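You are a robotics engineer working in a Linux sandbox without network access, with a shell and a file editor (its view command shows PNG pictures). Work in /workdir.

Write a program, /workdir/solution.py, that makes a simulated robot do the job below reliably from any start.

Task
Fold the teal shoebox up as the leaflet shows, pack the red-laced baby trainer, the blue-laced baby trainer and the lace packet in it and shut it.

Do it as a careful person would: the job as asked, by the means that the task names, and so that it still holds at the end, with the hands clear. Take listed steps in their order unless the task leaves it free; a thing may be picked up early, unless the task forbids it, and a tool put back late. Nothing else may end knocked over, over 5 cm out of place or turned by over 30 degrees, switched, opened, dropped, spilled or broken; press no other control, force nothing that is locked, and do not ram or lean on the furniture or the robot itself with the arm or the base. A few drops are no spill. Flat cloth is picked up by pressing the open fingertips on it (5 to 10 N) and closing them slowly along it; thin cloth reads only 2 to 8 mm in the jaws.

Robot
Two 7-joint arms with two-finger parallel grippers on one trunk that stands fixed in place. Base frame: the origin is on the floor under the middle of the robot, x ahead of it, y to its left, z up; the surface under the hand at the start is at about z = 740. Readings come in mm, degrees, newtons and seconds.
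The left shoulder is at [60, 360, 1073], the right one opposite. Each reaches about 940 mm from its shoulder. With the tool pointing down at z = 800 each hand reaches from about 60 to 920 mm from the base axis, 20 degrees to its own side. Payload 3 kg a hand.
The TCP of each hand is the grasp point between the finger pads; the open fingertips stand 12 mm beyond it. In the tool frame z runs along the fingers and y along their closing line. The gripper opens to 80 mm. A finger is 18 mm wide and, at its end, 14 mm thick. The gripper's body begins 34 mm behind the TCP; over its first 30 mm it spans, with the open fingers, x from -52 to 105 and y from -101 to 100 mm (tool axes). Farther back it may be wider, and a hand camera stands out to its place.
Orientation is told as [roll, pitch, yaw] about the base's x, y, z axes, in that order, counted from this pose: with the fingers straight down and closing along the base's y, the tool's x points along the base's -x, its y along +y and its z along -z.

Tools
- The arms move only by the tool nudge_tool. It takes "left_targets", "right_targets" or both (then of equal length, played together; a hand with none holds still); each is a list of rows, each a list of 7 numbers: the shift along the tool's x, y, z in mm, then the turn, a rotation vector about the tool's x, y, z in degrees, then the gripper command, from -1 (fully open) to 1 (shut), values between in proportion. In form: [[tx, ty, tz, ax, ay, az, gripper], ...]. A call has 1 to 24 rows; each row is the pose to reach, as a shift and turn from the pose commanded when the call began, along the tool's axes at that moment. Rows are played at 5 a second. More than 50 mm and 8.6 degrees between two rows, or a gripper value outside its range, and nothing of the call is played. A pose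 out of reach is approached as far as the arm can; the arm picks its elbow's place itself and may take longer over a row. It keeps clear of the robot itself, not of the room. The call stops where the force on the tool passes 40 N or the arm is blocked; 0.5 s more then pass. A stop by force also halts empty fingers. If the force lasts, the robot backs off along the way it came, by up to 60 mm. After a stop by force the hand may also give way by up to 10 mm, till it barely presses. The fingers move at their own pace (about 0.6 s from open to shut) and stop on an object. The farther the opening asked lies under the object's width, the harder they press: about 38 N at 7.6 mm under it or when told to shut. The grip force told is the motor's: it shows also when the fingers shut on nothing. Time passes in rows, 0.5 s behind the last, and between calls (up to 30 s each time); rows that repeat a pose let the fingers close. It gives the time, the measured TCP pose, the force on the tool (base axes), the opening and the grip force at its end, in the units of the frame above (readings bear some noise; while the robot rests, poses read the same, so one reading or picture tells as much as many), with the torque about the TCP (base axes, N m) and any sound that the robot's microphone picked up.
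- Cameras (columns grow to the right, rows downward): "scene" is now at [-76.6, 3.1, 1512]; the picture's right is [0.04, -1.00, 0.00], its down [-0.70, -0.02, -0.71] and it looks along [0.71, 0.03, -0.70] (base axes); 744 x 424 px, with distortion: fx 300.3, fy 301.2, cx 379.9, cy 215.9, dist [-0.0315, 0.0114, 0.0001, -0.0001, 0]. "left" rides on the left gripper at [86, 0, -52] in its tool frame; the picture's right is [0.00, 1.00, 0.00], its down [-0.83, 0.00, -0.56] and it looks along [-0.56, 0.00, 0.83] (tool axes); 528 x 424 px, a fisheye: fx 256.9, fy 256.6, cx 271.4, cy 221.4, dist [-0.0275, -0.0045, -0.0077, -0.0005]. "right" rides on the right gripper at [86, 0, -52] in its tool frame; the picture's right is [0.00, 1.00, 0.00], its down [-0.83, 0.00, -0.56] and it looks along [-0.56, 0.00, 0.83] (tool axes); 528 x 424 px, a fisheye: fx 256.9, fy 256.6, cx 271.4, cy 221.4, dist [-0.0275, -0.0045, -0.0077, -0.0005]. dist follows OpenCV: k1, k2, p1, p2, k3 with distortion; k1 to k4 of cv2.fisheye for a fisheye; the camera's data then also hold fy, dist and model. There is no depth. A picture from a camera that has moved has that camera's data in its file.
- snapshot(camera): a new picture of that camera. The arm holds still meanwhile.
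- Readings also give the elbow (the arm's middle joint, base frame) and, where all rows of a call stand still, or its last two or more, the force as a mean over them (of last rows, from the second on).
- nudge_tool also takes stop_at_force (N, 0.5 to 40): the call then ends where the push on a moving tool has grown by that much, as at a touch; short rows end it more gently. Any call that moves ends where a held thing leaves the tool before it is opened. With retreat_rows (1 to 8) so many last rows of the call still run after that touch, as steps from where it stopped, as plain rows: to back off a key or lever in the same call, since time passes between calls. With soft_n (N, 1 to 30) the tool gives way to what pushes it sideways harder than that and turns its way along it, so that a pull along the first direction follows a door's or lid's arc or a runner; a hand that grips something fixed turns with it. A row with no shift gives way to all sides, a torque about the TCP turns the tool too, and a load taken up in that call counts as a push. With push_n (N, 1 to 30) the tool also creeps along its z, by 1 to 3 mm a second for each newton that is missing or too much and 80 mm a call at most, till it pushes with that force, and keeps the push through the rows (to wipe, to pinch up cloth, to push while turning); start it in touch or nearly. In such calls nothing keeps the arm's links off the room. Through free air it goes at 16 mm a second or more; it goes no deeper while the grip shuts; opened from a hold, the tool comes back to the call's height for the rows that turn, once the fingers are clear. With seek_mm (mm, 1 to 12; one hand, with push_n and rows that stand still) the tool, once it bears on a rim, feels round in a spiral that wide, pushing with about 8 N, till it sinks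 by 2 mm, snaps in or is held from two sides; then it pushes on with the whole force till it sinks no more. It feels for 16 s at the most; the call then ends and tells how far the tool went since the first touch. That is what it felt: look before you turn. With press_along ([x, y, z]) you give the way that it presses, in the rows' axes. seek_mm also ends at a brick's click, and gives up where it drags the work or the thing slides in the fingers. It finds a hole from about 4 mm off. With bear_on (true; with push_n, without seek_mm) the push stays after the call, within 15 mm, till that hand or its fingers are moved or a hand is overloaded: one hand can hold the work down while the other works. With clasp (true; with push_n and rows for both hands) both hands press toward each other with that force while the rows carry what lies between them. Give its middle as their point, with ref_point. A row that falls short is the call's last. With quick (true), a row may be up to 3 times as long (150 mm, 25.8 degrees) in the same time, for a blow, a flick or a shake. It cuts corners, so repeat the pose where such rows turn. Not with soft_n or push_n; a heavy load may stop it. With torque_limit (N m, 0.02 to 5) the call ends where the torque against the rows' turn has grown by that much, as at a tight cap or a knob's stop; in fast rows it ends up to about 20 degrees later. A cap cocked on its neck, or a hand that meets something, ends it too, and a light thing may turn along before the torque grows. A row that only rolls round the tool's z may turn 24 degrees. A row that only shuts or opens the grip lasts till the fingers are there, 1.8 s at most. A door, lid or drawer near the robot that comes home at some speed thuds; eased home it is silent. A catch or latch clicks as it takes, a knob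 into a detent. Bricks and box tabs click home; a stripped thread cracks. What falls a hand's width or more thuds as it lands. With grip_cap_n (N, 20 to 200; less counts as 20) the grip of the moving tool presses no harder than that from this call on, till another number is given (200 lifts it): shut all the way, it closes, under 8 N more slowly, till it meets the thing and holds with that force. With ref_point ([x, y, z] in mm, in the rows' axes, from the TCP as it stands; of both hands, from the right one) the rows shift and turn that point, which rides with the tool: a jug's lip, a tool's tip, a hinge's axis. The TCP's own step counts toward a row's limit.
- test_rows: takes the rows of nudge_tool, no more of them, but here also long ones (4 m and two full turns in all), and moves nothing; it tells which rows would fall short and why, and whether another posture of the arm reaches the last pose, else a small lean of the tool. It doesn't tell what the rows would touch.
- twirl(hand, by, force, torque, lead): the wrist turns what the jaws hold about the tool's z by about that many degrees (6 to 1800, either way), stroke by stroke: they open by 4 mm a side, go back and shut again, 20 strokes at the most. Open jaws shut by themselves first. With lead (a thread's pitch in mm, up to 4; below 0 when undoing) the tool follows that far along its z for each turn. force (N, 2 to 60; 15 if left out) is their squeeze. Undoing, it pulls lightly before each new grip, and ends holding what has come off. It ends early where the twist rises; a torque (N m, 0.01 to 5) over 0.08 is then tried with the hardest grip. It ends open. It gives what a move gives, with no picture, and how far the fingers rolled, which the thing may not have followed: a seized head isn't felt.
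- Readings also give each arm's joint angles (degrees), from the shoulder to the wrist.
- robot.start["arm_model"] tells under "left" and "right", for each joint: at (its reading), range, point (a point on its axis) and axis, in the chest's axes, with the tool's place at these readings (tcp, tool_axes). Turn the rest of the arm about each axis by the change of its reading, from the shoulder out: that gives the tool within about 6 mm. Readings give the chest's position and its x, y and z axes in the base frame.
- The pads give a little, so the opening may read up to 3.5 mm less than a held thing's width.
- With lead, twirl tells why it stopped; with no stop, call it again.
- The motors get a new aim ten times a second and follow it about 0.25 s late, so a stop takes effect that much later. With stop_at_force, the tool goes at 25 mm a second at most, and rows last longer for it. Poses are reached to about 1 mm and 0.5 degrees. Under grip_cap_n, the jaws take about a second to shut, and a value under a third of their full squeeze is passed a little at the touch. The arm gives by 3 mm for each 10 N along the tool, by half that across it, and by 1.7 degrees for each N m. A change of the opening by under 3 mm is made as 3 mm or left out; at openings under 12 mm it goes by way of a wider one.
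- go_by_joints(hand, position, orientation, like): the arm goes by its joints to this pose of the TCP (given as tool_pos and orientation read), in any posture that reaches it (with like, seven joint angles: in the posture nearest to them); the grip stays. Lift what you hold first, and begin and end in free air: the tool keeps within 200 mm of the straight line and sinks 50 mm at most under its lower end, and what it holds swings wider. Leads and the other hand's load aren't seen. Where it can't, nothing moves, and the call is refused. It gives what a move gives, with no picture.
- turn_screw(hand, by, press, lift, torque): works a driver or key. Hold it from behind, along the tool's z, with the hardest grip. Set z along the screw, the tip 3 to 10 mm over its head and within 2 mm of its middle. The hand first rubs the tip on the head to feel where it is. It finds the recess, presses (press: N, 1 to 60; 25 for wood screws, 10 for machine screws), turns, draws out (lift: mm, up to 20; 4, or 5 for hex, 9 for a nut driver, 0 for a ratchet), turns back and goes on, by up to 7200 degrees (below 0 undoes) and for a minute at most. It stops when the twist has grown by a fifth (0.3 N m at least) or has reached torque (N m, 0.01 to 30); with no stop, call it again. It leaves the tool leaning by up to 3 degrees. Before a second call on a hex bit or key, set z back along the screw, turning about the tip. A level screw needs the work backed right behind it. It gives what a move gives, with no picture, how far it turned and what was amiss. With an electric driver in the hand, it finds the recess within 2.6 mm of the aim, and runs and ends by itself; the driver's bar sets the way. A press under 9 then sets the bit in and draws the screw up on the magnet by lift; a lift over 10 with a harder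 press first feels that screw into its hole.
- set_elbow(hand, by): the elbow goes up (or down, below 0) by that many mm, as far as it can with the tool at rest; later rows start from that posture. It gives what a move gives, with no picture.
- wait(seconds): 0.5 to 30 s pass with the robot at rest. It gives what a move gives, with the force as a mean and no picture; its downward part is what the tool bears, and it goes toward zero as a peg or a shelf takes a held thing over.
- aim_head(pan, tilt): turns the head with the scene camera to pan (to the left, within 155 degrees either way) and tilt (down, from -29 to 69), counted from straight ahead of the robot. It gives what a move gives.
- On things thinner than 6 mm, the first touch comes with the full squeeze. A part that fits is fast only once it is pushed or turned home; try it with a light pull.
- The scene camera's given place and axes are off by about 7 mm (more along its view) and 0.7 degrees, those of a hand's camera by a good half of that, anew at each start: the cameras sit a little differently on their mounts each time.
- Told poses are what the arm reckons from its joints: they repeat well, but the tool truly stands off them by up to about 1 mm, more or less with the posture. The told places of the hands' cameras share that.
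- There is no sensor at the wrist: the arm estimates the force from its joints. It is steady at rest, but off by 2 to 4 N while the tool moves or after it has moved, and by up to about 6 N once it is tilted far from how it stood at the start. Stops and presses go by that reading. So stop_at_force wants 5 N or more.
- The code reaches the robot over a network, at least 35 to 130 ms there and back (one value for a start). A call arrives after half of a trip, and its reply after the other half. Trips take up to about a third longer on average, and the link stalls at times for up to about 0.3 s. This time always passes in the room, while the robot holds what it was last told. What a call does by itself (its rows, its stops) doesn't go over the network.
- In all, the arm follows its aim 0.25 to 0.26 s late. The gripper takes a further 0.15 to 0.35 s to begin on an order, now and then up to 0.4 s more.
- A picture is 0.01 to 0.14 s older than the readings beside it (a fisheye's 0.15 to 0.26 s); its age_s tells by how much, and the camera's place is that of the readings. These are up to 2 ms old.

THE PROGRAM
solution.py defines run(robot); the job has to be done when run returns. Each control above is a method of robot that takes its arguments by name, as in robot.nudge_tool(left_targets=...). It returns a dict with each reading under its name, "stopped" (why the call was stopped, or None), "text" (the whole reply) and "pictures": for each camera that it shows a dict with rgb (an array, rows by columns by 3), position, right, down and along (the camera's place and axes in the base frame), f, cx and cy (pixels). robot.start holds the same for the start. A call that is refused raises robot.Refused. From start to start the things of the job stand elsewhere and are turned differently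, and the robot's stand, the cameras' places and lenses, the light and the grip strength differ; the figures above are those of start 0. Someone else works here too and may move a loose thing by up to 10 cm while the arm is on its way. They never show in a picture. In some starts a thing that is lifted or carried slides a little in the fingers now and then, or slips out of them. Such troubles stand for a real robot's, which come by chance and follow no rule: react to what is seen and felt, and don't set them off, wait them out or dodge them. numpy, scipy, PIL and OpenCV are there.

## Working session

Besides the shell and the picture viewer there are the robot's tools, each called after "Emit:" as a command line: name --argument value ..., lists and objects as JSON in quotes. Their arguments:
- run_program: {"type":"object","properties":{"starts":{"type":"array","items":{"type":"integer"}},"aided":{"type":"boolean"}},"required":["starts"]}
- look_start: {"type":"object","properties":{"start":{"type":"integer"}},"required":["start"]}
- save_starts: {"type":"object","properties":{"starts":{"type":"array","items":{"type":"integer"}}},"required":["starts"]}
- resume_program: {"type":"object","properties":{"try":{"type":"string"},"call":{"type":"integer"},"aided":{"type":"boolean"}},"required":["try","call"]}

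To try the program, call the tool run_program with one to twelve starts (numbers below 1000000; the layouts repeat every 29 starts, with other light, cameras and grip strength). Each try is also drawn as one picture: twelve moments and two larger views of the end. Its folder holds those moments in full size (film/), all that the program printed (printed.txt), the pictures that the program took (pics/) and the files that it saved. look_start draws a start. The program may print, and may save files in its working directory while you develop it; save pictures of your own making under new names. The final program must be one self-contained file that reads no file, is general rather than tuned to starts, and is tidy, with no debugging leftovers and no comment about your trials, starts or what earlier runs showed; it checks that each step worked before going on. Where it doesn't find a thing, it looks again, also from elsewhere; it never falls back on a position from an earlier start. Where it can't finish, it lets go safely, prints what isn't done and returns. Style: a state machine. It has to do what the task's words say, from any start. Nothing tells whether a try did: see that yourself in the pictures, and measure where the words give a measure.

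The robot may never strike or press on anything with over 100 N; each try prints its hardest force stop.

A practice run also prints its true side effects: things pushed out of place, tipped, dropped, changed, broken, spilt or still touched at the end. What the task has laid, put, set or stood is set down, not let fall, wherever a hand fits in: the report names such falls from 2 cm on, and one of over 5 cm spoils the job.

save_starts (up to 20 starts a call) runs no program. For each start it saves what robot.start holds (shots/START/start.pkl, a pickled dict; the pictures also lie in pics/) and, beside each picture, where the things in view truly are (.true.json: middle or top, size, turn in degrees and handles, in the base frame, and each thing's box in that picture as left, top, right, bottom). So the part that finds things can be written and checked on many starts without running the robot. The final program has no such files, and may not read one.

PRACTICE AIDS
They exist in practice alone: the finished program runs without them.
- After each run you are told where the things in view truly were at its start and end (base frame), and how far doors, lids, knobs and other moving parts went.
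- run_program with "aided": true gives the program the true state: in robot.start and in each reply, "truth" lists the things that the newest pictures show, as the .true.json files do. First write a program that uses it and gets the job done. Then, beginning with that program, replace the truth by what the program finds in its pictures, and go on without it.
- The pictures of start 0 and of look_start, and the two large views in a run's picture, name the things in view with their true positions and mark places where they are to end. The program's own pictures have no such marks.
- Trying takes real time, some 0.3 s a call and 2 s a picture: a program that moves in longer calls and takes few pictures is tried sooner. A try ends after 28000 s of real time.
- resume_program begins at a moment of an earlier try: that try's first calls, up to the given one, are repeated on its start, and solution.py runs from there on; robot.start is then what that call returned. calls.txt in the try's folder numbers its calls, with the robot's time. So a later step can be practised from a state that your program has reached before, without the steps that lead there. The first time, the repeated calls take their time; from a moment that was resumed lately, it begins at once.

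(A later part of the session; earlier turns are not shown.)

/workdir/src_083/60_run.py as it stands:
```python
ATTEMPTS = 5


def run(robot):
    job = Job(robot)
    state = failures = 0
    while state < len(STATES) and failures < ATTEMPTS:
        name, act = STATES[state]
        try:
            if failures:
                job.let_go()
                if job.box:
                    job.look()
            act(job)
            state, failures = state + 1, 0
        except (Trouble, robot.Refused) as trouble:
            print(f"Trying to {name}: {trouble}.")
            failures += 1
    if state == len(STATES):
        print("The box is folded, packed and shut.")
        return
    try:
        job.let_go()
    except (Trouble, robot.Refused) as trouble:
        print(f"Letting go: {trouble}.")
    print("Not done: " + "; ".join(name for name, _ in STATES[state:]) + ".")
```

```bash
cd /workdir; cat src/10_geom.py src/15_box.py src/18_chain.py src/20_arms.py; cat dev/rec.py; cat dev/sum.sh
```

```text
import cv2
import numpy as np
from scipy.spatial.transform import Rotation

HANDS = ("left", "right")
OTHER = {"left": "right", "right": "left"}
UP = np.array([0.0, 0.0, 1.0])
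TIP = 12.2          # fingertips beyond the TCP
FINGER = 12.4       # thickness of a fingertip
CARD = 1.6
BOARD = 746.0       # height of the board that the things lie on


class Trouble(Exception):
    """A step did not go as it should."""


def turn(axis, degrees):
    axis = np.asarray(axis, float)
    return Rotation.from_rotvec(axis / np.linalg.norm(axis) * np.radians(degrees)).as_matrix()


def wrap(degrees, period=360.0):
    return (degrees + period / 2) % period - period / 2


def heading(degrees):
    return np.array([np.cos(np.radians(degrees)), np.sin(np.radians(degrees)), 0.0])


def attitude(camera, toward=0.0, lean=0.0):
    """Tool axes: fingers down, the camera's side at heading `camera`, the wrist leaning `toward`."""
    return turn(heading(toward + 90), lean) @ turn(UP, camera) @ np.diag([1.0, -1.0, -1.0])


DOWN = attitude(-90)


def foremost(axes, direction, gap=0.0, finger=0):
    """The point (tool frame) that leads in `direction`, of both fingertips or of one (finger = 1 or -1)."""
    faces = (finger * gap / 2 if finger else -gap / 2 - FINGER, (finger or 1) * (gap / 2 + FINGER))
    corners = np.array([(x, y, TIP) for x in (-9, 9) for y in faces])
    ahead = axes.T @ np.asarray(direction, float) / np.linalg.norm(direction)
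    reach = corners @ ahead
    middle = np.average(corners, axis=0, weights=np.exp((reach - reach.max()) / 5))
    return middle + ahead * (reach.max() - middle @ ahead)


class Frame:
    """A level frame on the board. With mirror = -1 its first axis is reversed."""

    def __init__(self, origin, yaw, mirror=1):
        self.origin = np.array(origin, float)
        self.yaw = wrap(float(yaw))
        self.mirror = mirror
        self.axes = turn(UP, yaw) @ np.diag([mirror, 1.0, 1.0])

    def __call__(self, point):
        return self.origin + np.asarray(point, float) @ self.axes.T

    def local(self, point):
        return (np.asarray(point, float) - self.origin) @ self.axes

    def side(self, hand):
        """The frame whose first axis points to that hand's side."""
        return Frame(self.origin, self.yaw, 1 if hand == "right" else -1)

    def way(self, point, axes, gap=None, step=8.0, part=(0, 0, 0)):
        """A waypoint that puts `part` of the tool at `point`, both given in this frame."""
        position = self(np.asarray(point, float) - axes @ np.asarray(part, float))
        return Way(position, self.axes @ axes @ np.diag([1.0, self.mirror, 1.0]), gap, step)

    def touch(self, point, axes, direction, gap=0.0, step=8.0, finger=0):
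        """A waypoint that puts the fingertip leading in `direction` at `point`."""
        return self.way(point, axes, gap, step, foremost(axes, direction, gap, finger))


class Way:
    """A waypoint of the TCP; None keeps what was before. `step` is the travel of one row in mm."""

    def __init__(self, position=None, axes=None, gap=None, step=40.0):
        self.position, self.axes, self.gap, self.step = position, axes, gap, step


def mirrored(outline):
    return [(-u, v) for u, v in outline][::-1]


def box_panels():
    """name: (parent, point on the crease, its axis, outline), flat, u to the right and v to the lid."""
    ear = [(83, 57.5), (136, 57.5), (136, 95), (112, 109), (83, 111)]
    panels = {
        "base": (None, None, None, [(-85.5, -56), (85.5, -56), (85.5, 56), (-85.5, 56)]),
        "front": ("base", (0, -56), (-1, 0),
                  [(-83, -113), (-10, -113), (-7, -106), (0, -103), (7, -106), (10, -113), (83, -113),
                   (83, -56), (-83, -56)]),
        "back": ("base", (0, 56), (1, 0), [(-83, 56), (83, 56), (83, 113), (-83, 113)]),
        "lid": ("back", (0, 113), (1, 0),
                [(-78.5, 113), (78.5, 113), (78.5, 218), (73.5, 222.5), (-73.5, 222.5), (-78.5, 218)]),
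        "tuck": ("lid", (0, 222.5), (1, 0),
                 [(-73.5, 222.5), (73.5, 222.5), (73, 255), (67, 269), (54, 275), (-54, 275), (-67, 269), (-73, 255)]),
    }
    for side, sign in (("R", 1), ("L", -1)):
        for name, parent, crease, outline in (
                ("fe", "front", 83, [(u, -v) for u, v in ear][::-1]),
                ("be", "back", 83, ear),
                ("out", "base", 85.5, [(85.5, -56), (142.5, -56), (142.5, 56), (85.5, 56)]),
                ("top", side + "out", 142.5, [(142.5, -54), (147.7, -54), (147.7, 54), (142.5, 54)]),
                ("in", side + "top", 147.7, [(147.7, -54), (204, -51), (204, 51), (147.7, 54)]),
                ("wing", "lid", 78.5,
                 [(78.5, 114), (88, 116), (100, 124), (112, 137), (127, 162), (127, 200), (78.5, 218)])):
            panels[side + name] = (parent, (crease * sign, 0), (0, -sign), outline if sign > 0 else mirrored(outline))
    return panels


PANELS = box_panels()


def placements(folds):
    """Rotation and shift of every panel for the given crease angles."""
    placed = {"base": (np.eye(3), np.zeros(3))}
    for name, (parent, point, axis, _) in PANELS.items():
        if parent:
            bend, point = turn((*axis, 0), folds.get(name, 0.0)), np.array([*point, CARD / 2])
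            axes, shift = placed[parent]
            placed[name] = (axes @ bend, axes @ (point - bend @ point) + shift)
    return placed


def spot(folds, name, u, v, w=0.0):
    """Where the point (u, v, w) of a panel lies, and the normal of the panel's inner face."""
    axes, shift = placements(folds)[name]
    return axes @ np.array([u, v, w], float) + shift, axes[:, 2]


def blend(first, second, share):
    twist = Rotation.from_matrix(first.T @ second).as_rotvec()
    return first @ Rotation.from_rotvec(twist * np.clip(share, 0, 1)).as_matrix()


class Chain:
    """The kinematics of one arm."""

    def __init__(self, model, chest):
        self.points, self.axes = np.array(model["point"], float) + chest, np.array(model["axis"], float)
        self.zero, self.limits = np.array(model["at"], float), np.array(model["range"], float).T
        self.tool = np.array(model["tcp"], float) + chest, np.array(model["tool_axes"], float).T

    def forward(self, angles):
        """The tool's position and axes, and the point and direction of every joint."""
        axes, shift, points, directions = np.eye(3), np.zeros(3), [], []
        for point, axis, angle in zip(self.points, self.axes, angles - self.zero):
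            points.append(axes @ point + shift)
            directions.append(axes @ axis)
            bend = turn(axis, angle)
            axes, shift = axes @ bend, axes @ (point - bend @ point) + shift
        return axes @ self.tool[0] + shift, axes @ self.tool[1], np.array(points), np.array(directions)

    def solve(self, way, seed, margin=3.0):
        """Joint angles near `seed` that reach the waypoint, or None."""
        angles = np.array(seed, float)
        for _ in range(60):
            position, axes, points, directions = self.forward(angles)
            error = np.r_[(way.position - position) / 300, Rotation.from_matrix(way.axes @ axes.T).as_rotvec()]
            if np.linalg.norm(error) < 2e-3:
                return angles
            slopes = np.vstack([np.cross(directions, position - points).T / 300, directions.T])
            error *= min(1, 0.3 / np.linalg.norm(error))
            step = slopes.T @ np.linalg.solve(slopes @ slopes.T + 1e-4 * np.eye(6), error)
            angles = np.clip(angles + np.degrees(step), self.limits[0] + margin, self.limits[1] - margin)
        return None


class Arms:
    """Plays waypoints as rows and keeps track of the commanded poses."""

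    def __init__(self, robot):
        self.robot = robot
        self.reading = robot.start
        self.chains = {hand: Chain(robot.start["arm_model"][hand], np.array(robot.start["chest position"]))
                       for hand in HANDS}
        self.aim = {}
        self.clicks = 0
        self.laden = None
        self.opening = {hand: self.gap(hand) for hand in HANDS}
        self.resync()

    def position(self, hand):
        return np.array(self.reading[hand + "_tool_pos"], float)

    def axes(self, hand):
        angles = self.reading[hand + "_orientation"]
        return Rotation.from_euler("xyz", angles, degrees=True).as_matrix() @ np.diag([-1.0, 1.0, -1.0])

    def gap(self, hand):
        return float(self.reading[hand + "_finger_gap"])

    def force(self, hand):
        return np.array(self.reading[hand + "_contact_force"], float)

    def resync(self, hands=HANDS):
        for hand in hands:
            self.aim[hand] = (self.position(hand), self.axes(hand))

    def miss(self, hand, pose=None):
        """How far the hand is off a pose, in shares of what counts as not reached. A loaded arm gives way."""
        position, axes = (pose or self.aim[hand])[:2]
        twist = Rotation.from_matrix(self.axes(hand).T @ axes).magnitude()
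        slack = 1 + max(0, np.linalg.norm(self.force(hand)) - 8) / 12
        return max(np.linalg.norm(self.position(hand) - position) / 13, np.degrees(twist) / 7) / slack

    def poses(self, hand, ways):
        (position, axes), gap = self.aim[hand], self.opening[hand]
        out = []
        for way in ways:
            goal = position if way.position is None else np.asarray(way.position, float)
            goal_axes = axes if way.axes is None else way.axes
            goal_gap = gap if way.gap is None else way.gap
            twist = Rotation.from_matrix(axes.T @ goal_axes).as_rotvec()
            count = int(max(1, np.ceil(np.linalg.norm(goal - position) / way.step),
                            np.ceil(np.degrees(np.linalg.norm(twist)) / min(8.0, 2 + way.step / 2))))
            for share in np.arange(1, count + 1) / count:
                out.append((position + (goal - position) * share,
                            axes @ Rotation.from_rotvec(twist * share).as_matrix(), goal_gap))
            position, axes, gap = goal, goal_axes, goal_gap
        return out

    def rows(self, hand, poses):
        origin, basis = self.aim[hand]
        return [[*(basis.T @ (position - origin)).tolist(),
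                 *np.degrees(Rotation.from_matrix(basis.T @ axes).as_rotvec()).tolist(),
                 float(np.clip(1 - gap / 40, -1, 1))] for position, axes, gap in poses]

    def play(self, part, options):
        """Play {hand: poses} in one call. The number of rows that are still to be played."""
        rows = {hand + "_targets": self.rows(hand, path) for hand, path in part.items()}
        self.reading = self.robot.nudge_tool(**rows, **options)
        self.clicks += self.reading["text"].count("click")
        for hand, path in part.items():
            self.aim[hand], self.opening[hand] = path[-1][:2], path[-1][2]
        if not self.reading["stopped"] and all(self.miss(hand) < 1 for hand in part):
            return 0
        self.resync(HANDS if self.reading["stopped"] else part)
        away = sum(np.array([self.miss(hand, pose) for pose in path]) for hand, path in part.items())
        return len(away) - int(np.argmin(away))

    def move(self, paths, **options):
        """Play {hand: waypoints}. True if a touch that was asked for ended the move."""
        poses = {hand: self.poses(hand, ways) for hand, ways in paths.items()}
        length = max(map(len, poses.values()))
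        first = shortfalls = 0
        while first < length:
            last = min(first + 24, length)
            left = self.play({hand: (path + path[-1:] * length)[first:last] for hand, path in poses.items()}, options)
            stopped = self.reading["stopped"] or ""
            if "left the tool" in stopped:
                if self.laden:
                    self.laden = None
                    raise Trouble("the thing has slipped out of the fingers")
            elif stopped:
                if "stop_at_force" in options:
                    return True
                raise Trouble(f"the arm was stopped: {stopped}")
            shortfalls += left > 0
            if shortfalls > 2:
                raise Trouble("an arm does not reach its pose")
            first = last - left
        return False

    def turning(self, hand, way):
        """Waypoints that lead the upright hand to `way`, turning the way round that its wrist allows, or None."""
        position, axes = self.aim[hand]
        camera, goal = (np.degrees(np.arctan2(a[1, 0], a[0, 0])) for a in (axes, way.axes))
        short = wrap(goal - camera)
        for twist in (short, short - np.copysign(360, short)):
            ways = [Way(position + (way.position - position) * share, attitude(camera + twist * share), way.gap, way.step)
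                    for share in np.linspace(0, 1, int(abs(twist) / 32) + 2)[1:]]
            angles = self.reading[hand + "_joint angles"]
            for each in ways:
                angles = None if angles is None else self.chains[hand].solve(each, angles, 5)
            if angles is not None:
                return ways
        return None

    def swing(self, hand, way, posture):
        """Go through free air by the joints, so that the arm ends near `posture`."""
        angles = Rotation.from_matrix(way.axes @ np.diag([-1.0, 1.0, -1.0])).as_euler("xyz", degrees=True)
        for swivel in (0, 5, -5, 12, -12):
            like = self.chains[hand].solve(way, posture + swivel * np.array([-1, 0, 1, 0, 0, 0, 0]))
            if like is None:
                continue
            try:
                self.reading = self.robot.go_by_joints(hand=hand, position=way.position.tolist(),
                                                       orientation=angles.tolist(), like=like.tolist())
            except self.robot.Refused:
                continue
            self.resync(HANDS if self.reading["stopped"] else (hand,))
            if self.reading["stopped"]:
                raise Trouble(f"the arm was stopped: {self.reading['stopped']}")
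            break
        self.go(hand, way)

    def go(self, hand, *ways, **options):
        return self.move({hand: ways}, **options)

    def shift(self, hand, offset, step=8.0, gap=None):
        return Way(self.aim[hand][0] + np.asarray(offset, float), None, gap, step)

    def wait(self, seconds=0.5):
        self.reading = self.robot.wait(seconds=seconds)


# ---- dev layer
import pickle, os
_S={'teal shoebox ':'', 'left ':'L','right ':'R','front ear':'fe','back ear':'be','lid wing':'wing','outer wall':'out','inner wall':'in','wall top':'top',' wall':'',' flap':''}
def short(n):
    for a,b in _S.items(): n=n.replace(a,b)
    return n
GN={RED:'red-laced baby trainer',BLUE:'blue-laced baby trainer',PACKET:'lace packet'}
_LOG=open('log.txt','w'); _DEV=open('dev.txt','w')
import builtins
def print(*a):
    builtins.print(*a,file=_DEV,flush=True)
    if not str(a[0]).startswith((' ','==')) or RESUME: builtins.print(*a)
class Spy:
    def __init__(s,r,first=None,n=0):
        s._r=r; s.start=dict(r.start); s.n=n; s.rec=[]; s.T={}; s.tag=''; s.last=r.start; s.job=None
        if first: s.start['arm_model']=first['arm_model']; s.start['pictures']=first['pictures']
    def __getattr__(s,n):
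        f=getattr(s._r,n)
        if n=='Refused': return f
        def g(*a,**k):
            s.n+=1
            try: o=f(*a,**k)
            except s._r.Refused as e:
                print('   REFUSED',s.n,n,str(e)[:150]); raise
            if n=='snapshot':
                p=dict(o['pictures'][k['camera']]); p['rgb']=cv2.imencode('.png',p['rgb'])[1]
                T={t['name']:t for t in o.get('truth',[])}; s.T.update({a:dict(b,n=s.n) for a,b in T.items()})
                s.rec.append(dict(n=s.n,tag=s.tag,hand=k['camera'],pic=p,T=T,reading={a:b for a,b in s.last.items() if a not in('pictures','truth','text')}))
            else:
                s.last=o; b=getattr(s,'job',None); b=b and b.box
                if b: _LOG.write(f"{s.n} {n[:5]} t{o['t']:.0f} "+' '.join(f"{h[0]}{b.local(o[h+'_tool_pos']).round().astype(int).tolist()}F{np.round(o[h+'_contact_force']).astype(int).tolist()}g{o[h+'_finger_gap']:.1f}".replace(' ','') for h in HANDS if n!='nudge_tool' or h+'_targets' in k or np.abs(o[h+'_contact_force']).max()>6)+(' STOP' if o['stopped'] else '')+'\n'); _LOG.flush()
            for l in o.get('text','').split('\n'):
                if l.strip() and not l.startswith(('t:','left','right','chest','head','scene','truth','taken','stops so far')): print('   TEXT',s.n,l[:110])
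            return o
        return g
    def fresh(s,k=3): return {a:b for a,b in s.T.items() if b['n']>s.n-k}
def _wrap(cls,name,after):
    f=getattr(cls,name)
    def g(s,*a,**k):
        o=f(s,*a,**k); after(s,o,*a,**k); return o
    setattr(cls,name,g)
def _box(s,b,*a,**k):
    T=s.robot.fresh(); t=T.get('teal shoebox'); F={short(n):x['now'] for n,x in T.items() if 'now' in x}
    s.robot.rec[-1]['box']=(b.origin,b.yaw,b.folds)
    print('  box',s.robot.n,b.origin[:2].round(),round(b.yaw,1),('err',(b.origin[:2]-t['centre'][:2]).round(1).tolist(),round(wrap(b.yaw-t['yaw']),1)) if t else '','m%.3f'%_M[0],
          ' '.join(f"{n}={v:.0f}"+(f"/{F[n]:.0f}" if n in F else '') for n,v in b.folds.items() if v!=90 or abs(F.get(n,90)-90)>7))
_M=[0]
_best=Eyes.best
def _best2(guesses,views):
    b=_best(guesses,views); _M[0]=b.misfit(views); return b
Eyes.best=staticmethod(_best2)
_wrap(Eyes,'box',_box)
def _good(s,g,*a,**k):
    for g in (g if isinstance(g,list) else [g]):
        if g is None: print('  good None'); continue
        t=s.robot.fresh().get(GN.get(g.name))
        print('  good',s.robot.n,str(g.name)[:4],g.origin[:2].round(),round(g.yaw),g.roll,'m%.1f'%g.misfit,('err',g.local([*t['centre']])[:2].round(1).tolist(),round(wrap(g.yaw-t['yaw'],180)),t['tilt']) if t else '')
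_wrap(Eyes,'again',_good); _wrap(Eyes,'goods',_good)
_corners=Load.corners
def _held(s):
    try: return _corners(s)
    finally:
        r=s.eyes.robot; A=s.eyes.arms; t=r.fresh(1).get(GN[s.good.name]); r.rec[-1]['held']=s.good.name
        if hasattr(s,'sag'):
            c=s.slid(s.hull,s.sag,s.tilt)@DOWN.T
            print('  held',r.n,'mid %.1f sag %.1f tilt %.1f'%((c[:,1].min()+c[:,1].max())/2,s.sag,s.tilt),'bias',s.bias.round().tolist(),'gap',A.gap(s.hand),('true',((np.array(t['centre'])-A.position(s.hand))@A.axes(s.hand)@DOWN.T).round(1).tolist(),t['tilt']) if t else '')
Load.corners=_held
def _packed(s,o,name,box):
    T=s.robot.fresh(3); t=T.get(GN[name])
    print('  at_box',name[:4],None if o is None else o.round().astype(int).tolist(),t and (box.local(t['centre']).round().astype(int).tolist(),round(wrap(t['yaw']-box.yaw)),t['tilt']))
_wrap(Eyes,'at_box',_packed)
_stroke=Moves.stroke; _K=[0]; _L=[]
def _stroke2(s,box,goal,edge):
    _K[0]+=1; _L.append((box(HUB)[:2].round().astype(int).tolist(),round(box.yaw))); return _stroke(s,box,goal,edge)
Moves.stroke=_stroke2
def _state(i,name,act):
    def g(job):
        r=job.eyes.robot; r.job=job; r.tag=name; job.arms.wait(); e=job.eyes
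        pickle.dump(dict(i=i,n=r.n,first={k:r.start[k] for k in('arm_model','pictures')},mounts=e.mounts,edge=e.edge and (e.edge.origin,e.edge.yaw),box=job.box and (job.box.origin,job.box.yaw,job.box.folds),goods=[(x.name,x.origin,x.yaw,x.roll) for x in job.goods],places=job.places,aims=job.aims,clicks=job.arms.clicks),open(f'state_{r.n}.pkl','wb'))
        print('==',i,name,'call',r.n,'t%.0f'%job.arms.reading['t'],'strokes %d %s'%(_K[0],_L) if i==2 else '',('edge',e.edge.origin[0].round(1),round(e.edge.yaw,1),[(t['centre'][0]-220,t['yaw']+90) for t in [r.T.get('packing kit board')] if t],[m.round(1).tolist() for m in e.mounts.values()]) if i==1 else '')
        try: act(job)
        except Trouble:
            A=job.arms; print('  TROUBLE at',r.n,*[(h[0],job.box and job.box.local(A.position(h)).round().tolist(),A.force(h).round().tolist(),A.gap(h),np.round(A.reading[h+'_joint angles']).astype(int).tolist()) for h in HANDS]); raise
        if i==STOP: raise SystemExit
    return name,g
STATES[:]=[_state(i,*s) for i,s in enumerate(STATES)]
_run=run; _init=Job.__init__
def run(robot):
    D=pickle.load(open(RESUME,'rb')) if RESUME else None
    spy=Spy(robot,D and D['first'],D['n'] if D else 0)
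    if D:
        del STATES[:D['i']]
        def init(job,r):
            _init(job,r); e=job.eyes; e.mounts.update(D['mounts']); e.edge=Frame(*D['edge']); job.box=Box(*D['box']); job.goods=[Good(*x) for x in D['goods']]; job.places=D.get('places',{RED:-40,BLUE:40}); job.aims=D.get('aims',{}); job.arms.clicks=D.get('clicks',0)
            job.arms.opening={h:80 if job.arms.gap(h)>78 else job.arms.gap(h) for h in HANDS}
            if 7<=D['i']<=10: job.look()
        Job.__init__=init
    try: _run(spy)
    except SystemExit: pass
    finally: pickle.dump(spy.rec,open('rec.pkl','wb'))
#!/bin/bash
# dev/sum.sh RUN FROM_STATE : compact view of dev.txt
awk -v s="^== $2 " '$0~s{f=1} f' /workdir/runs/$1/dev.txt | cut -c1-${3:-170} | uniq
```

```bash
cd /workdir; sed -i 's/^ATTEMPTS = 5/ATTEMPTS = 7/' src/60_run.py; ./mk.sh - 99 7; cat src/25_view.py src/29_goods.py src/30_eyes.py
```

```text
BROWN = np.array([140.0, 103.0, 80.0])


class View:
    """A hand camera's picture. `mount` corrects the camera's told place: three shifts (mm), three turns (degrees)."""

    def __init__(self, picture, mount, gains=1.0):
        self.mount = mount
        self.told = np.array(picture["position"], float), np.array([picture[k] for k in ("right", "down", "along")]).T
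        self.focal, self.centre = np.array([picture["f"], picture["fy"]]), np.array([picture["cx"], picture["cy"]])
        self.angles = np.linspace(0, 1.25, 500)
        self.radii = self.angles * np.polyval([*picture["dist"][::-1], 1], self.angles ** 2)
        self.rgb = cv2.GaussianBlur(np.float32(picture["rgb"] * np.asarray(gains)), (0, 0), 0.7)
        red, green, blue = np.moveaxis(self.rgb, 2, 0)
        light = red + green + blue + 15
        self.vivid = np.ptp(self.rgb, axis=2) > 0.07 * light
        self.tealness, self.brownness = green + blue - 2 * red, (red - green) / light
        self.teal = (self.tealness > 0.17 * light) & (green > 0.7 * blue) & (green > 1.2 * red)
        self.yellow = (green - blue > 0.17 * light) & (red > green) & (red - green < 0.9 * (green - blue))
        self.red = red - green - 1.5 * np.maximum(green - blue, 0) > 0.08 * light
        self.blue = (blue - green - 0.4 * np.maximum(green - red, 0) > 0.025 * light) & (blue > red)
        self.bare = self.vivid & ~self.teal & (cv2.dilate(np.uint8(self.yellow | self.red | self.blue), np.ones((7, 7))) == 0)
        parts = blobs(self.teal, 150)
        self.card = sum((part for part in parts if part.sum() > parts[0].sum() / 3), np.zeros(self.teal.shape)) > 0

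    def place(self, mount=None):
        mount = self.mount if mount is None else mount
        position, axes = self.told
        return position + axes @ mount[:3], axes @ Rotation.from_rotvec(np.radians(mount[3:])).as_matrix()

    def project(self, points, mount=None):
        position, axes = self.place(mount)
        seen = (np.asarray(points, float) - position) @ axes
        aside = np.hypot(seen[..., 0], seen[..., 1]) + 1e-9
        radius = np.interp(np.arctan2(aside, seen[..., 2]), self.angles, self.radii)
        return seen[..., :2] * (radius / aside)[..., None] * self.focal + self.centre

    def rays(self, pixels):
        flat = (np.asarray(pixels, float) - self.centre) / self.focal
        radius = np.hypot(flat[..., 0], flat[..., 1]) + 1e-9
        angle = np.interp(radius, self.radii, self.angles)
        return np.concatenate([flat * (np.sin(angle) / radius)[..., None], np.cos(angle)[..., None]], -1) @ self.place()[1].T

    def ground(self, pixels, height=0.0):
        """Where the pixels' rays meet the level `height` over the board."""
        position, rays = self.place()[0], self.rays(pixels)
        return position + rays * ((BOARD + height - position[2]) / np.minimum(rays[..., 2:], -0.05))

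    def balance(self):
        """Gains for the three colours that give the board its known brown."""
        ahead, aside = np.meshgrid(np.arange(460, 810, 10), np.arange(-380, 381, 10))
        pixels = self.project(np.dstack([ahead, aside, np.full(ahead.shape, BOARD)]))
        colours = self.sample(self.rgb, pixels)[self.sample(self.vivid & ~self.teal, pixels) > 0.9]
        return BROWN / np.median(colours, 0) if len(colours) > 100 else np.ones(3)

    def sample(self, layer, pixels):
        pixels = np.asarray(pixels, np.float32)
        return cv2.remap(layer.astype(np.float32), pixels[..., 0], pixels[..., 1], cv2.INTER_LINEAR)


def blobs(mask, least):
    """The connected parts of a mask with that many pixels at least, the largest first."""
    count, labels, stats, _ = cv2.connectedComponentsWithStats(mask.astype(np.uint8))
    order = sorted(range(1, count), key=lambda label: -stats[label, cv2.CC_STAT_AREA])
    return [labels == label for label in order if stats[label, cv2.CC_STAT_AREA] >= least]


def pixels_of(mask):
    return np.argwhere(mask)[:, ::-1].astype(float)


def meeting(views, pixels):
    """The point nearest to the rays through one pixel of each view."""
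    across = [np.eye(3) - np.outer(ray, ray) for ray in (view.rays(pixel) for view, pixel in zip(views, pixels))]
    return np.linalg.solve(sum(across), sum(each @ view.place()[0] for each, view in zip(across, views)))


def settle(errors, values, centre, spread, scale, rounds=3):
    """Robust least squares: makes errors(values) small, with each value kept about `spread` near `centre`."""
    values = np.array(values, float)
    for _ in range(rounds):
        now = errors(values)
        slopes = np.array([(errors(values + 0.05 * step) - now) / 0.05 for step in np.eye(len(values))]).T
        weights = 1 / (scale ** 2 + now ** 2)
        values -= np.linalg.solve(slopes.T @ (slopes * weights[:, None]) + np.diag(spread ** -2.0),
                                  slopes.T @ (weights * now) + (values - centre) / spread ** 2)
    return values


def both_sides(points):
    return np.array([(sign * u, v, w) for u, v, w in points for sign in (1, -1)], float)


RED, BLUE, PACKET = "red-laced trainer", "blue-laced trainer", "lace packet"
TRAINER_HULL = both_sides([(5, 50, 10), (15.5, 42, 12), (20.5, 25, 9), (13.5, -42, 11), (6, -49.5, 11), (6.5, 49, 15),
                           (19.5, 30, 17), (6, 0, 35), (11, -19, 35), (13.5, -42.5, 34), (7.5, -48.5, 35.5)])
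PACKET_HULL = both_sides([(15, v, w) for v in (-37.5, 37.5) for w in (0, 18)])
LACES = np.array([0, 6.5, 32.5])
COMPASS = np.array([heading(angle)[:2] for angle in range(0, 360, 12)])


def aliases(name):
    """The names that a thing may be seen under: a trainer whose laces are hidden has none."""
    return (name,) if name == PACKET else (name, None)


class Good(Frame):
    """A thing to pack, its second axis along it (to a trainer's toe), upright or rolled on its side."""

    def __init__(self, name, origin, yaw, roll=0):
        super().__init__((origin[0], origin[1], BOARD), yaw)
        self.name, self.roll = name, roll
        self.hull = PACKET_HULL if name == PACKET else TRAINER_HULL
        self.size = np.array((30, 75, 18) if name == PACKET else (44, 105, 39), float)
        self.width = self.size[2] if roll else 30.5     # where it is gripped
        self.misfit = 0.0

    def points(self, own=None):
        """Where the corners of its hull lie, or other points of its own."""
        centred = (self.hull if own is None else own) - UP * self.size[2] / 2
        return self(centred @ turn((0, 1, 0), self.roll).T + UP * self.size[0 if self.roll else 2] / 2)

    def corners(self):
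        """Its hull together with its footprint."""
        return self.points(np.vstack([self.hull, self.hull * (1, 1, 0)]))

    def fitted(self, view, patch):
        """This thing, moved on the board till its hull fits the patch of the picture."""
        def errors(values):
            good = Good(self.name, values[:2], values[2], self.roll)
            return np.r_[patch.errors(view.project(good.points())),
                         [] if patch.laces is None else view.project(good.points(LACES)) - patch.laces]

        start = np.array([*self.origin[:2], self.yaw])
        values = settle(errors, start, start, np.array([50.0, 50, 60]), 3.0, 7)
        good = Good(self.name, values[:2], values[2], self.roll)
        good.misfit = np.mean(abs(errors(values))) * np.linalg.norm(view.place()[0] - good.origin) / view.focal[0]
        return good


class Patch:
    """The pixels of one of the goods."""

    def __init__(self, view, mask, trainer):
        self.pixels = pixels_of(mask)
        self.extent = (self.pixels @ COMPASS.T).max(0) + 0.3
        self.area = cv2.fillConvexPoly(np.zeros(mask.shape, np.uint8), cv2.convexHull(np.int32(self.pixels)), 1) > 0
        self.name, self.laces = PACKET, None
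        if trainer:
            self.colours = {RED: pixels_of(view.red & self.area), BLUE: pixels_of(view.blue & self.area)}
            name = max(self.colours, key=lambda key: len(self.colours[key]))
            shown = len(self.colours[name]) > 0.01 * self.area.sum()
            self.name, self.laces = (name, self.colours[name].mean(0)) if shown else (None, None)

    def parted(self, view, mask):
        """This patch of a trainer, or, if it has laces of both colours, its two halves, cut where it is narrowest."""
        fewer, more = sorted(map(len, self.colours.values()))
        if self.name is None or fewer < 0.3 * more:
            return [self]
        red, blue = (np.median(self.colours[name], 0) for name in (RED, BLUE))
        length = np.linalg.norm(blue - red)
        if length < 8:
            return [self]
        share = (np.dstack(np.indices(mask.shape)[::-1]) - red) @ (blue - red) / length ** 2
        cut = min(np.linspace(0.25, 0.75, 11), key=lambda each: np.sum(abs(share[mask] - each) * length < 1.5))
        return [Patch(view, half, True) for half in (mask & (share < cut), mask & (share >= cut)) if half.sum() > 50]

    def errors(self, corners):
        return (corners @ COMPASS.T).max(0) - self.extent

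    def good(self, view):
        """The thing on the board that explains these pixels best."""
        spread = view.ground(self.pixels, 15)[:, :2]
        long = np.linalg.eigh(np.cov(spread.T))[1][:, 1]
        yaw = np.degrees(np.arctan2(long[1], long[0])) - 90
        tries = [Good(self.name, spread.mean(0), yaw + twist, roll).fitted(view, self)
                 for twist in (0, 180) for roll in (0, 90, -90)]
        return min(tries, key=lambda good: good.misfit + 0.3 * bool(good.roll))


def patches(view):
    """The patches that have the colours of the goods."""
    def parts(mask, bridge=3):
        return blobs(cv2.morphologyEx(np.uint8(mask), cv2.MORPH_CLOSE, np.ones((bridge, bridge))), 100)

    trainers = [patch for mask in parts(view.yellow, 7) for patch in Patch(view, mask, True).parted(view, mask)]
    laces = sum((patch.area for patch in trainers), np.zeros(view.red.shape)) > 0
    return trainers + [Patch(view, mask, False) for mask in parts(view.red) if laces[mask].mean() < 0.5]


def front_edge(views):
    """The frame of the board's front edge: where, going ahead, the brown begins."""
    ahead, aside = np.meshgrid(np.arange(280.0, 580), np.arange(-300.0, 301, 10))
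    step = np.r_[-np.ones(8), 0, np.ones(8)] / 8
    points = []
    for view in views:
        pixels = view.project(np.dstack([ahead, aside, np.full(ahead.shape, BOARD)]))
        plain = view.sample(~(view.teal | view.red | view.yellow) & (view.rgb.sum(2) > 40), pixels) > 0.99
        plain = cv2.erode(np.uint8(plain), np.ones((1, 25)), borderValue=0)
        rise = cv2.filter2D(view.sample(view.brownness, pixels), -1, step[None]) * plain
        points += [(ahead[row, line.argmax()], aside[row, 0]) for row, line in enumerate(rise) if line.max() > 0.04]
    if len(points) < 30:
        raise Trouble("the board's edge is not to be seen")
    x, y = np.array(points).T
    start = np.array([max(x, key=lambda each: np.sum(abs(x - each) < 5)), 0.0])
    at, yaw = settle(lambda line: line[0] - np.radians(line[1]) * y - x, start, start, np.array([20.0, 2]), 1.5, 8)
    return Frame((at, 0, BOARD), yaw)


class Eyes:
    """Finds the box and the goods with the two hand cameras."""

    def __init__(self, robot, arms):
        self.robot, self.arms = robot, arms
        self.mounts = {hand: np.zeros(6) for hand in HANDS}
        self.gains = {hand: View(robot.start["pictures"][hand], self.mounts[hand]).balance() for hand in HANDS}
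        self.edge = None
        self.last = []

    def view(self, hand):
        return View(self.robot.snapshot(camera=hand)["pictures"][hand], self.mounts[hand], self.gains[hand])

    def views_over(self, point, aside=140, camera=0, hands=HANDS):
        """Pictures from high over both sides of a point, the cameras outward (0) or turned to the robot (-90)."""
        arms, frame = self.arms, Frame((np.clip(point[0], 420, 680), np.clip(point[1], -160, 160), BOARD), -90)
        ways = {hand: frame.side(hand).way((aside, 0, 265), attitude(camera), 80) for hand in hands}
        for hand in sorted(hands, key=lambda hand: frame.side(hand).axes[:, 0] @ (arms.aim[hand][0] - ways[hand].position)):
            if arms.miss(hand, (ways[hand].position, ways[hand].axes)) > 1 or arms.opening[hand] < 80:
                arms.swing(hand, ways[hand], (20, 5, 0, 135, 10, 45, -60 - camera))
        return [self.view(hand) for hand in hands]

    def survey(self):
        """Find the flat blank, calibrate the cameras on it and find the board's edge."""
        for mount in self.mounts.values():
            mount[:] = 0
        views = [self.view(hand) for hand in HANDS]
        box = Box((560, 0), 0).searched(views).fitted(views)
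        middle = box(HUB) if box.misfit(views) < 0.4 else (560, 0)
        pairs = [self.views_over((min(middle[0], 600), middle[1]), camera=camera) for camera in (-70, 70, 0)]
        views = sum(pairs, [])
        box = calibrate(box.searched(views).fitted(views), dict(zip(HANDS, zip(*pairs))))
        if box.misfit(views) > 0.08:
            raise Trouble("the flat blank is not to be seen")
        self.edge = front_edge(views)
        return box

    @staticmethod
    def best(guesses, views):
        """The guess, fitted to the views, that explains them best."""
        fits = [guess.fitted(views) for guess in guesses]
        if min(box.misfit(views) for box in fits) > 0.09:
            fits += [start.reshaped(views).fitted(views)
                     for guess in guesses for start in (guess, guess.centred(views), guess.searched(views))]
        return min(fits, key=lambda box: box.misfit(views))

    def box(self, *guesses, hands=HANDS):
        """The box in one of the guessed shapes; where it is not seen well, from nearer and from other sides."""
        middle = guesses[0].middle()
        for aside, camera in ((140, 0), (140, 0), (170, -60), (170, 50)):
            views = self.last = self.views_over(middle, aside, camera, hands)
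            box = self.best(guesses, views)
            moved, middle = np.linalg.norm(box.middle() - middle), box.middle()
            if box.misfit(views) < 0.25 and moved < 50:
                return box
        raise Trouble("the box is not to be seen in the shape it should have")

    def over_table(self, view):
        """The patches that lie over the board, or, if it is clear what they show, on the table beside it."""
        return [patch for patch in patches(view)
                if np.all(abs(self.edge.local(view.ground(patch.pixels.mean(0), 15))[:2] - (235, 0))
                          < ((235, 520) if patch.name else (215, 420)))]

    def on_board(self, view):
        """The goods that a view shows on the board."""
        return [good for good in (patch.good(view) for patch in self.over_table(view)) if good.misfit < 4]

    def goods(self, aside=290, ahead=150, camera=-90):
        """The goods on the board, each as the nearer camera sees it."""
        seen = [(np.linalg.norm(view.place()[0] - good.origin) * (1 + good.misfit), good)
                for view in self.views_over(self.edge((ahead, 0, 0)), aside, camera) for good in self.on_board(view)]
        found = []
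        for _, good in sorted(seen, key=lambda pair: pair[0]):
            if all(np.linalg.norm(good.origin - other.origin) > 35 for other in found):
                found.append(good)
        return found

    def again(self, hand, good):
        """The same thing as that hand's camera sees it now, or None."""
        seen = [each for each in self.on_board(self.view(hand))
                if each.name in aliases(good.name) and np.linalg.norm(each.origin - good.origin) < 150]
        return min(seen, key=lambda each: np.linalg.norm(each.origin - good.origin), default=None)

    def at_box(self, name, box):
        """The thing's front and back part (box frame), if the last look showed it in or on the box, else None."""
        parts = []
        for view in self.last:
            near = [patch for patch in self.over_table(view)
                    if np.all(abs(box.local(view.ground(patch.pixels.mean(0), 45))[:2]) < (125, 95))]
            named = [patch for wanted in aliases(name) for patch in near if patch.name == wanted]
            if not named:
                return None
            order = np.argsort(box.local(view.ground(named[0].pixels, 45))[:, 1])
            parts.append([third.mean(0) for third in np.array_split(named[0].pixels[order], 3)[::2]])
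        ends = np.array([box.local(meeting(self.last, pixels)) for pixels in zip(*parts)])
        return ends if np.all(abs(ends.mean(0)[:2]) < (85, 56)) or ends[:, 2].max() > 45 else None


class Load:
    """A thing in the fingers, watched by that hand's camera. `grip` is the pose that it was taken in."""

    def __init__(self, eyes, hand, good, grip):
        self.eyes, self.hand, self.good = eyes, hand, good
        marks = np.array([(0, -37.5, 0), (0, 37.5, 18)] if good.name == PACKET else [(0, -49.5, 11), (0, -47, 35.5)])
        self.marks, self.hull = ((points - grip.position) @ grip.axes for points in (good.points(marks), good.corners()))
        self.bias = self.offsets()(np.zeros(2))

    @staticmethod
    def slid(points, sag, tilt):
        return points @ turn((0, 1, 0), tilt).T + (0, 0, sag)

    def offsets(self):
        """For a sag and a tilt, by how many pixels a new picture belies the two ends of the thing's near face."""
        view, arms = self.eyes.view(self.hand), self.eyes.arms

        def marks(values):
            return view.project(arms.position(self.hand) + self.slid(self.marks, *values) @ arms.axes(self.hand).T)

        column, row = marks(np.zeros(2)).mean(0).astype(int)
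        strip = np.s_[:, column - 5:column + 6]
        colour = (view.red if self.good.name == PACKET else view.yellow)[strip].mean(1) > 0.3
        light = view.rgb[strip][..., 0].mean(1)
        bridge = np.ones((25 if self.good.name == PACKET else 3, 1))
        face = cv2.morphologyEx(np.uint8(colour & (light > 0.5 * light[row]))[:, None], cv2.MORPH_CLOSE, bridge)[:, 0]
        if not face[row]:
            raise Trouble(f"the {self.good.name} does not sit right in the fingers")
        ends = np.array([row - np.argmin(face[row::-1]), row + np.argmin(face[row:])])
        return lambda values: marks(values)[:, 1] - ends

    def corners(self):
        """Its corners about the TCP as it hangs now, in the axes of a box that the hand is square to."""
        if self.eyes.arms.gap(self.hand) < 8:
            raise Trouble(f"the {self.good.name} has slipped out of the fingers")
        offsets = self.offsets()
        self.sag, self.tilt = settle(lambda values: offsets(values) - self.bias, np.zeros(2), np.zeros(2),
                                     np.array([6.0, 10]), 2.0, 8)
        if abs(self.sag) > 4 or abs(self.tilt) > 8:
            raise Trouble(f"the {self.good.name} has shifted in the fingers")
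        return self.slid(self.hull, self.sag, self.tilt) @ DOWN.T
```

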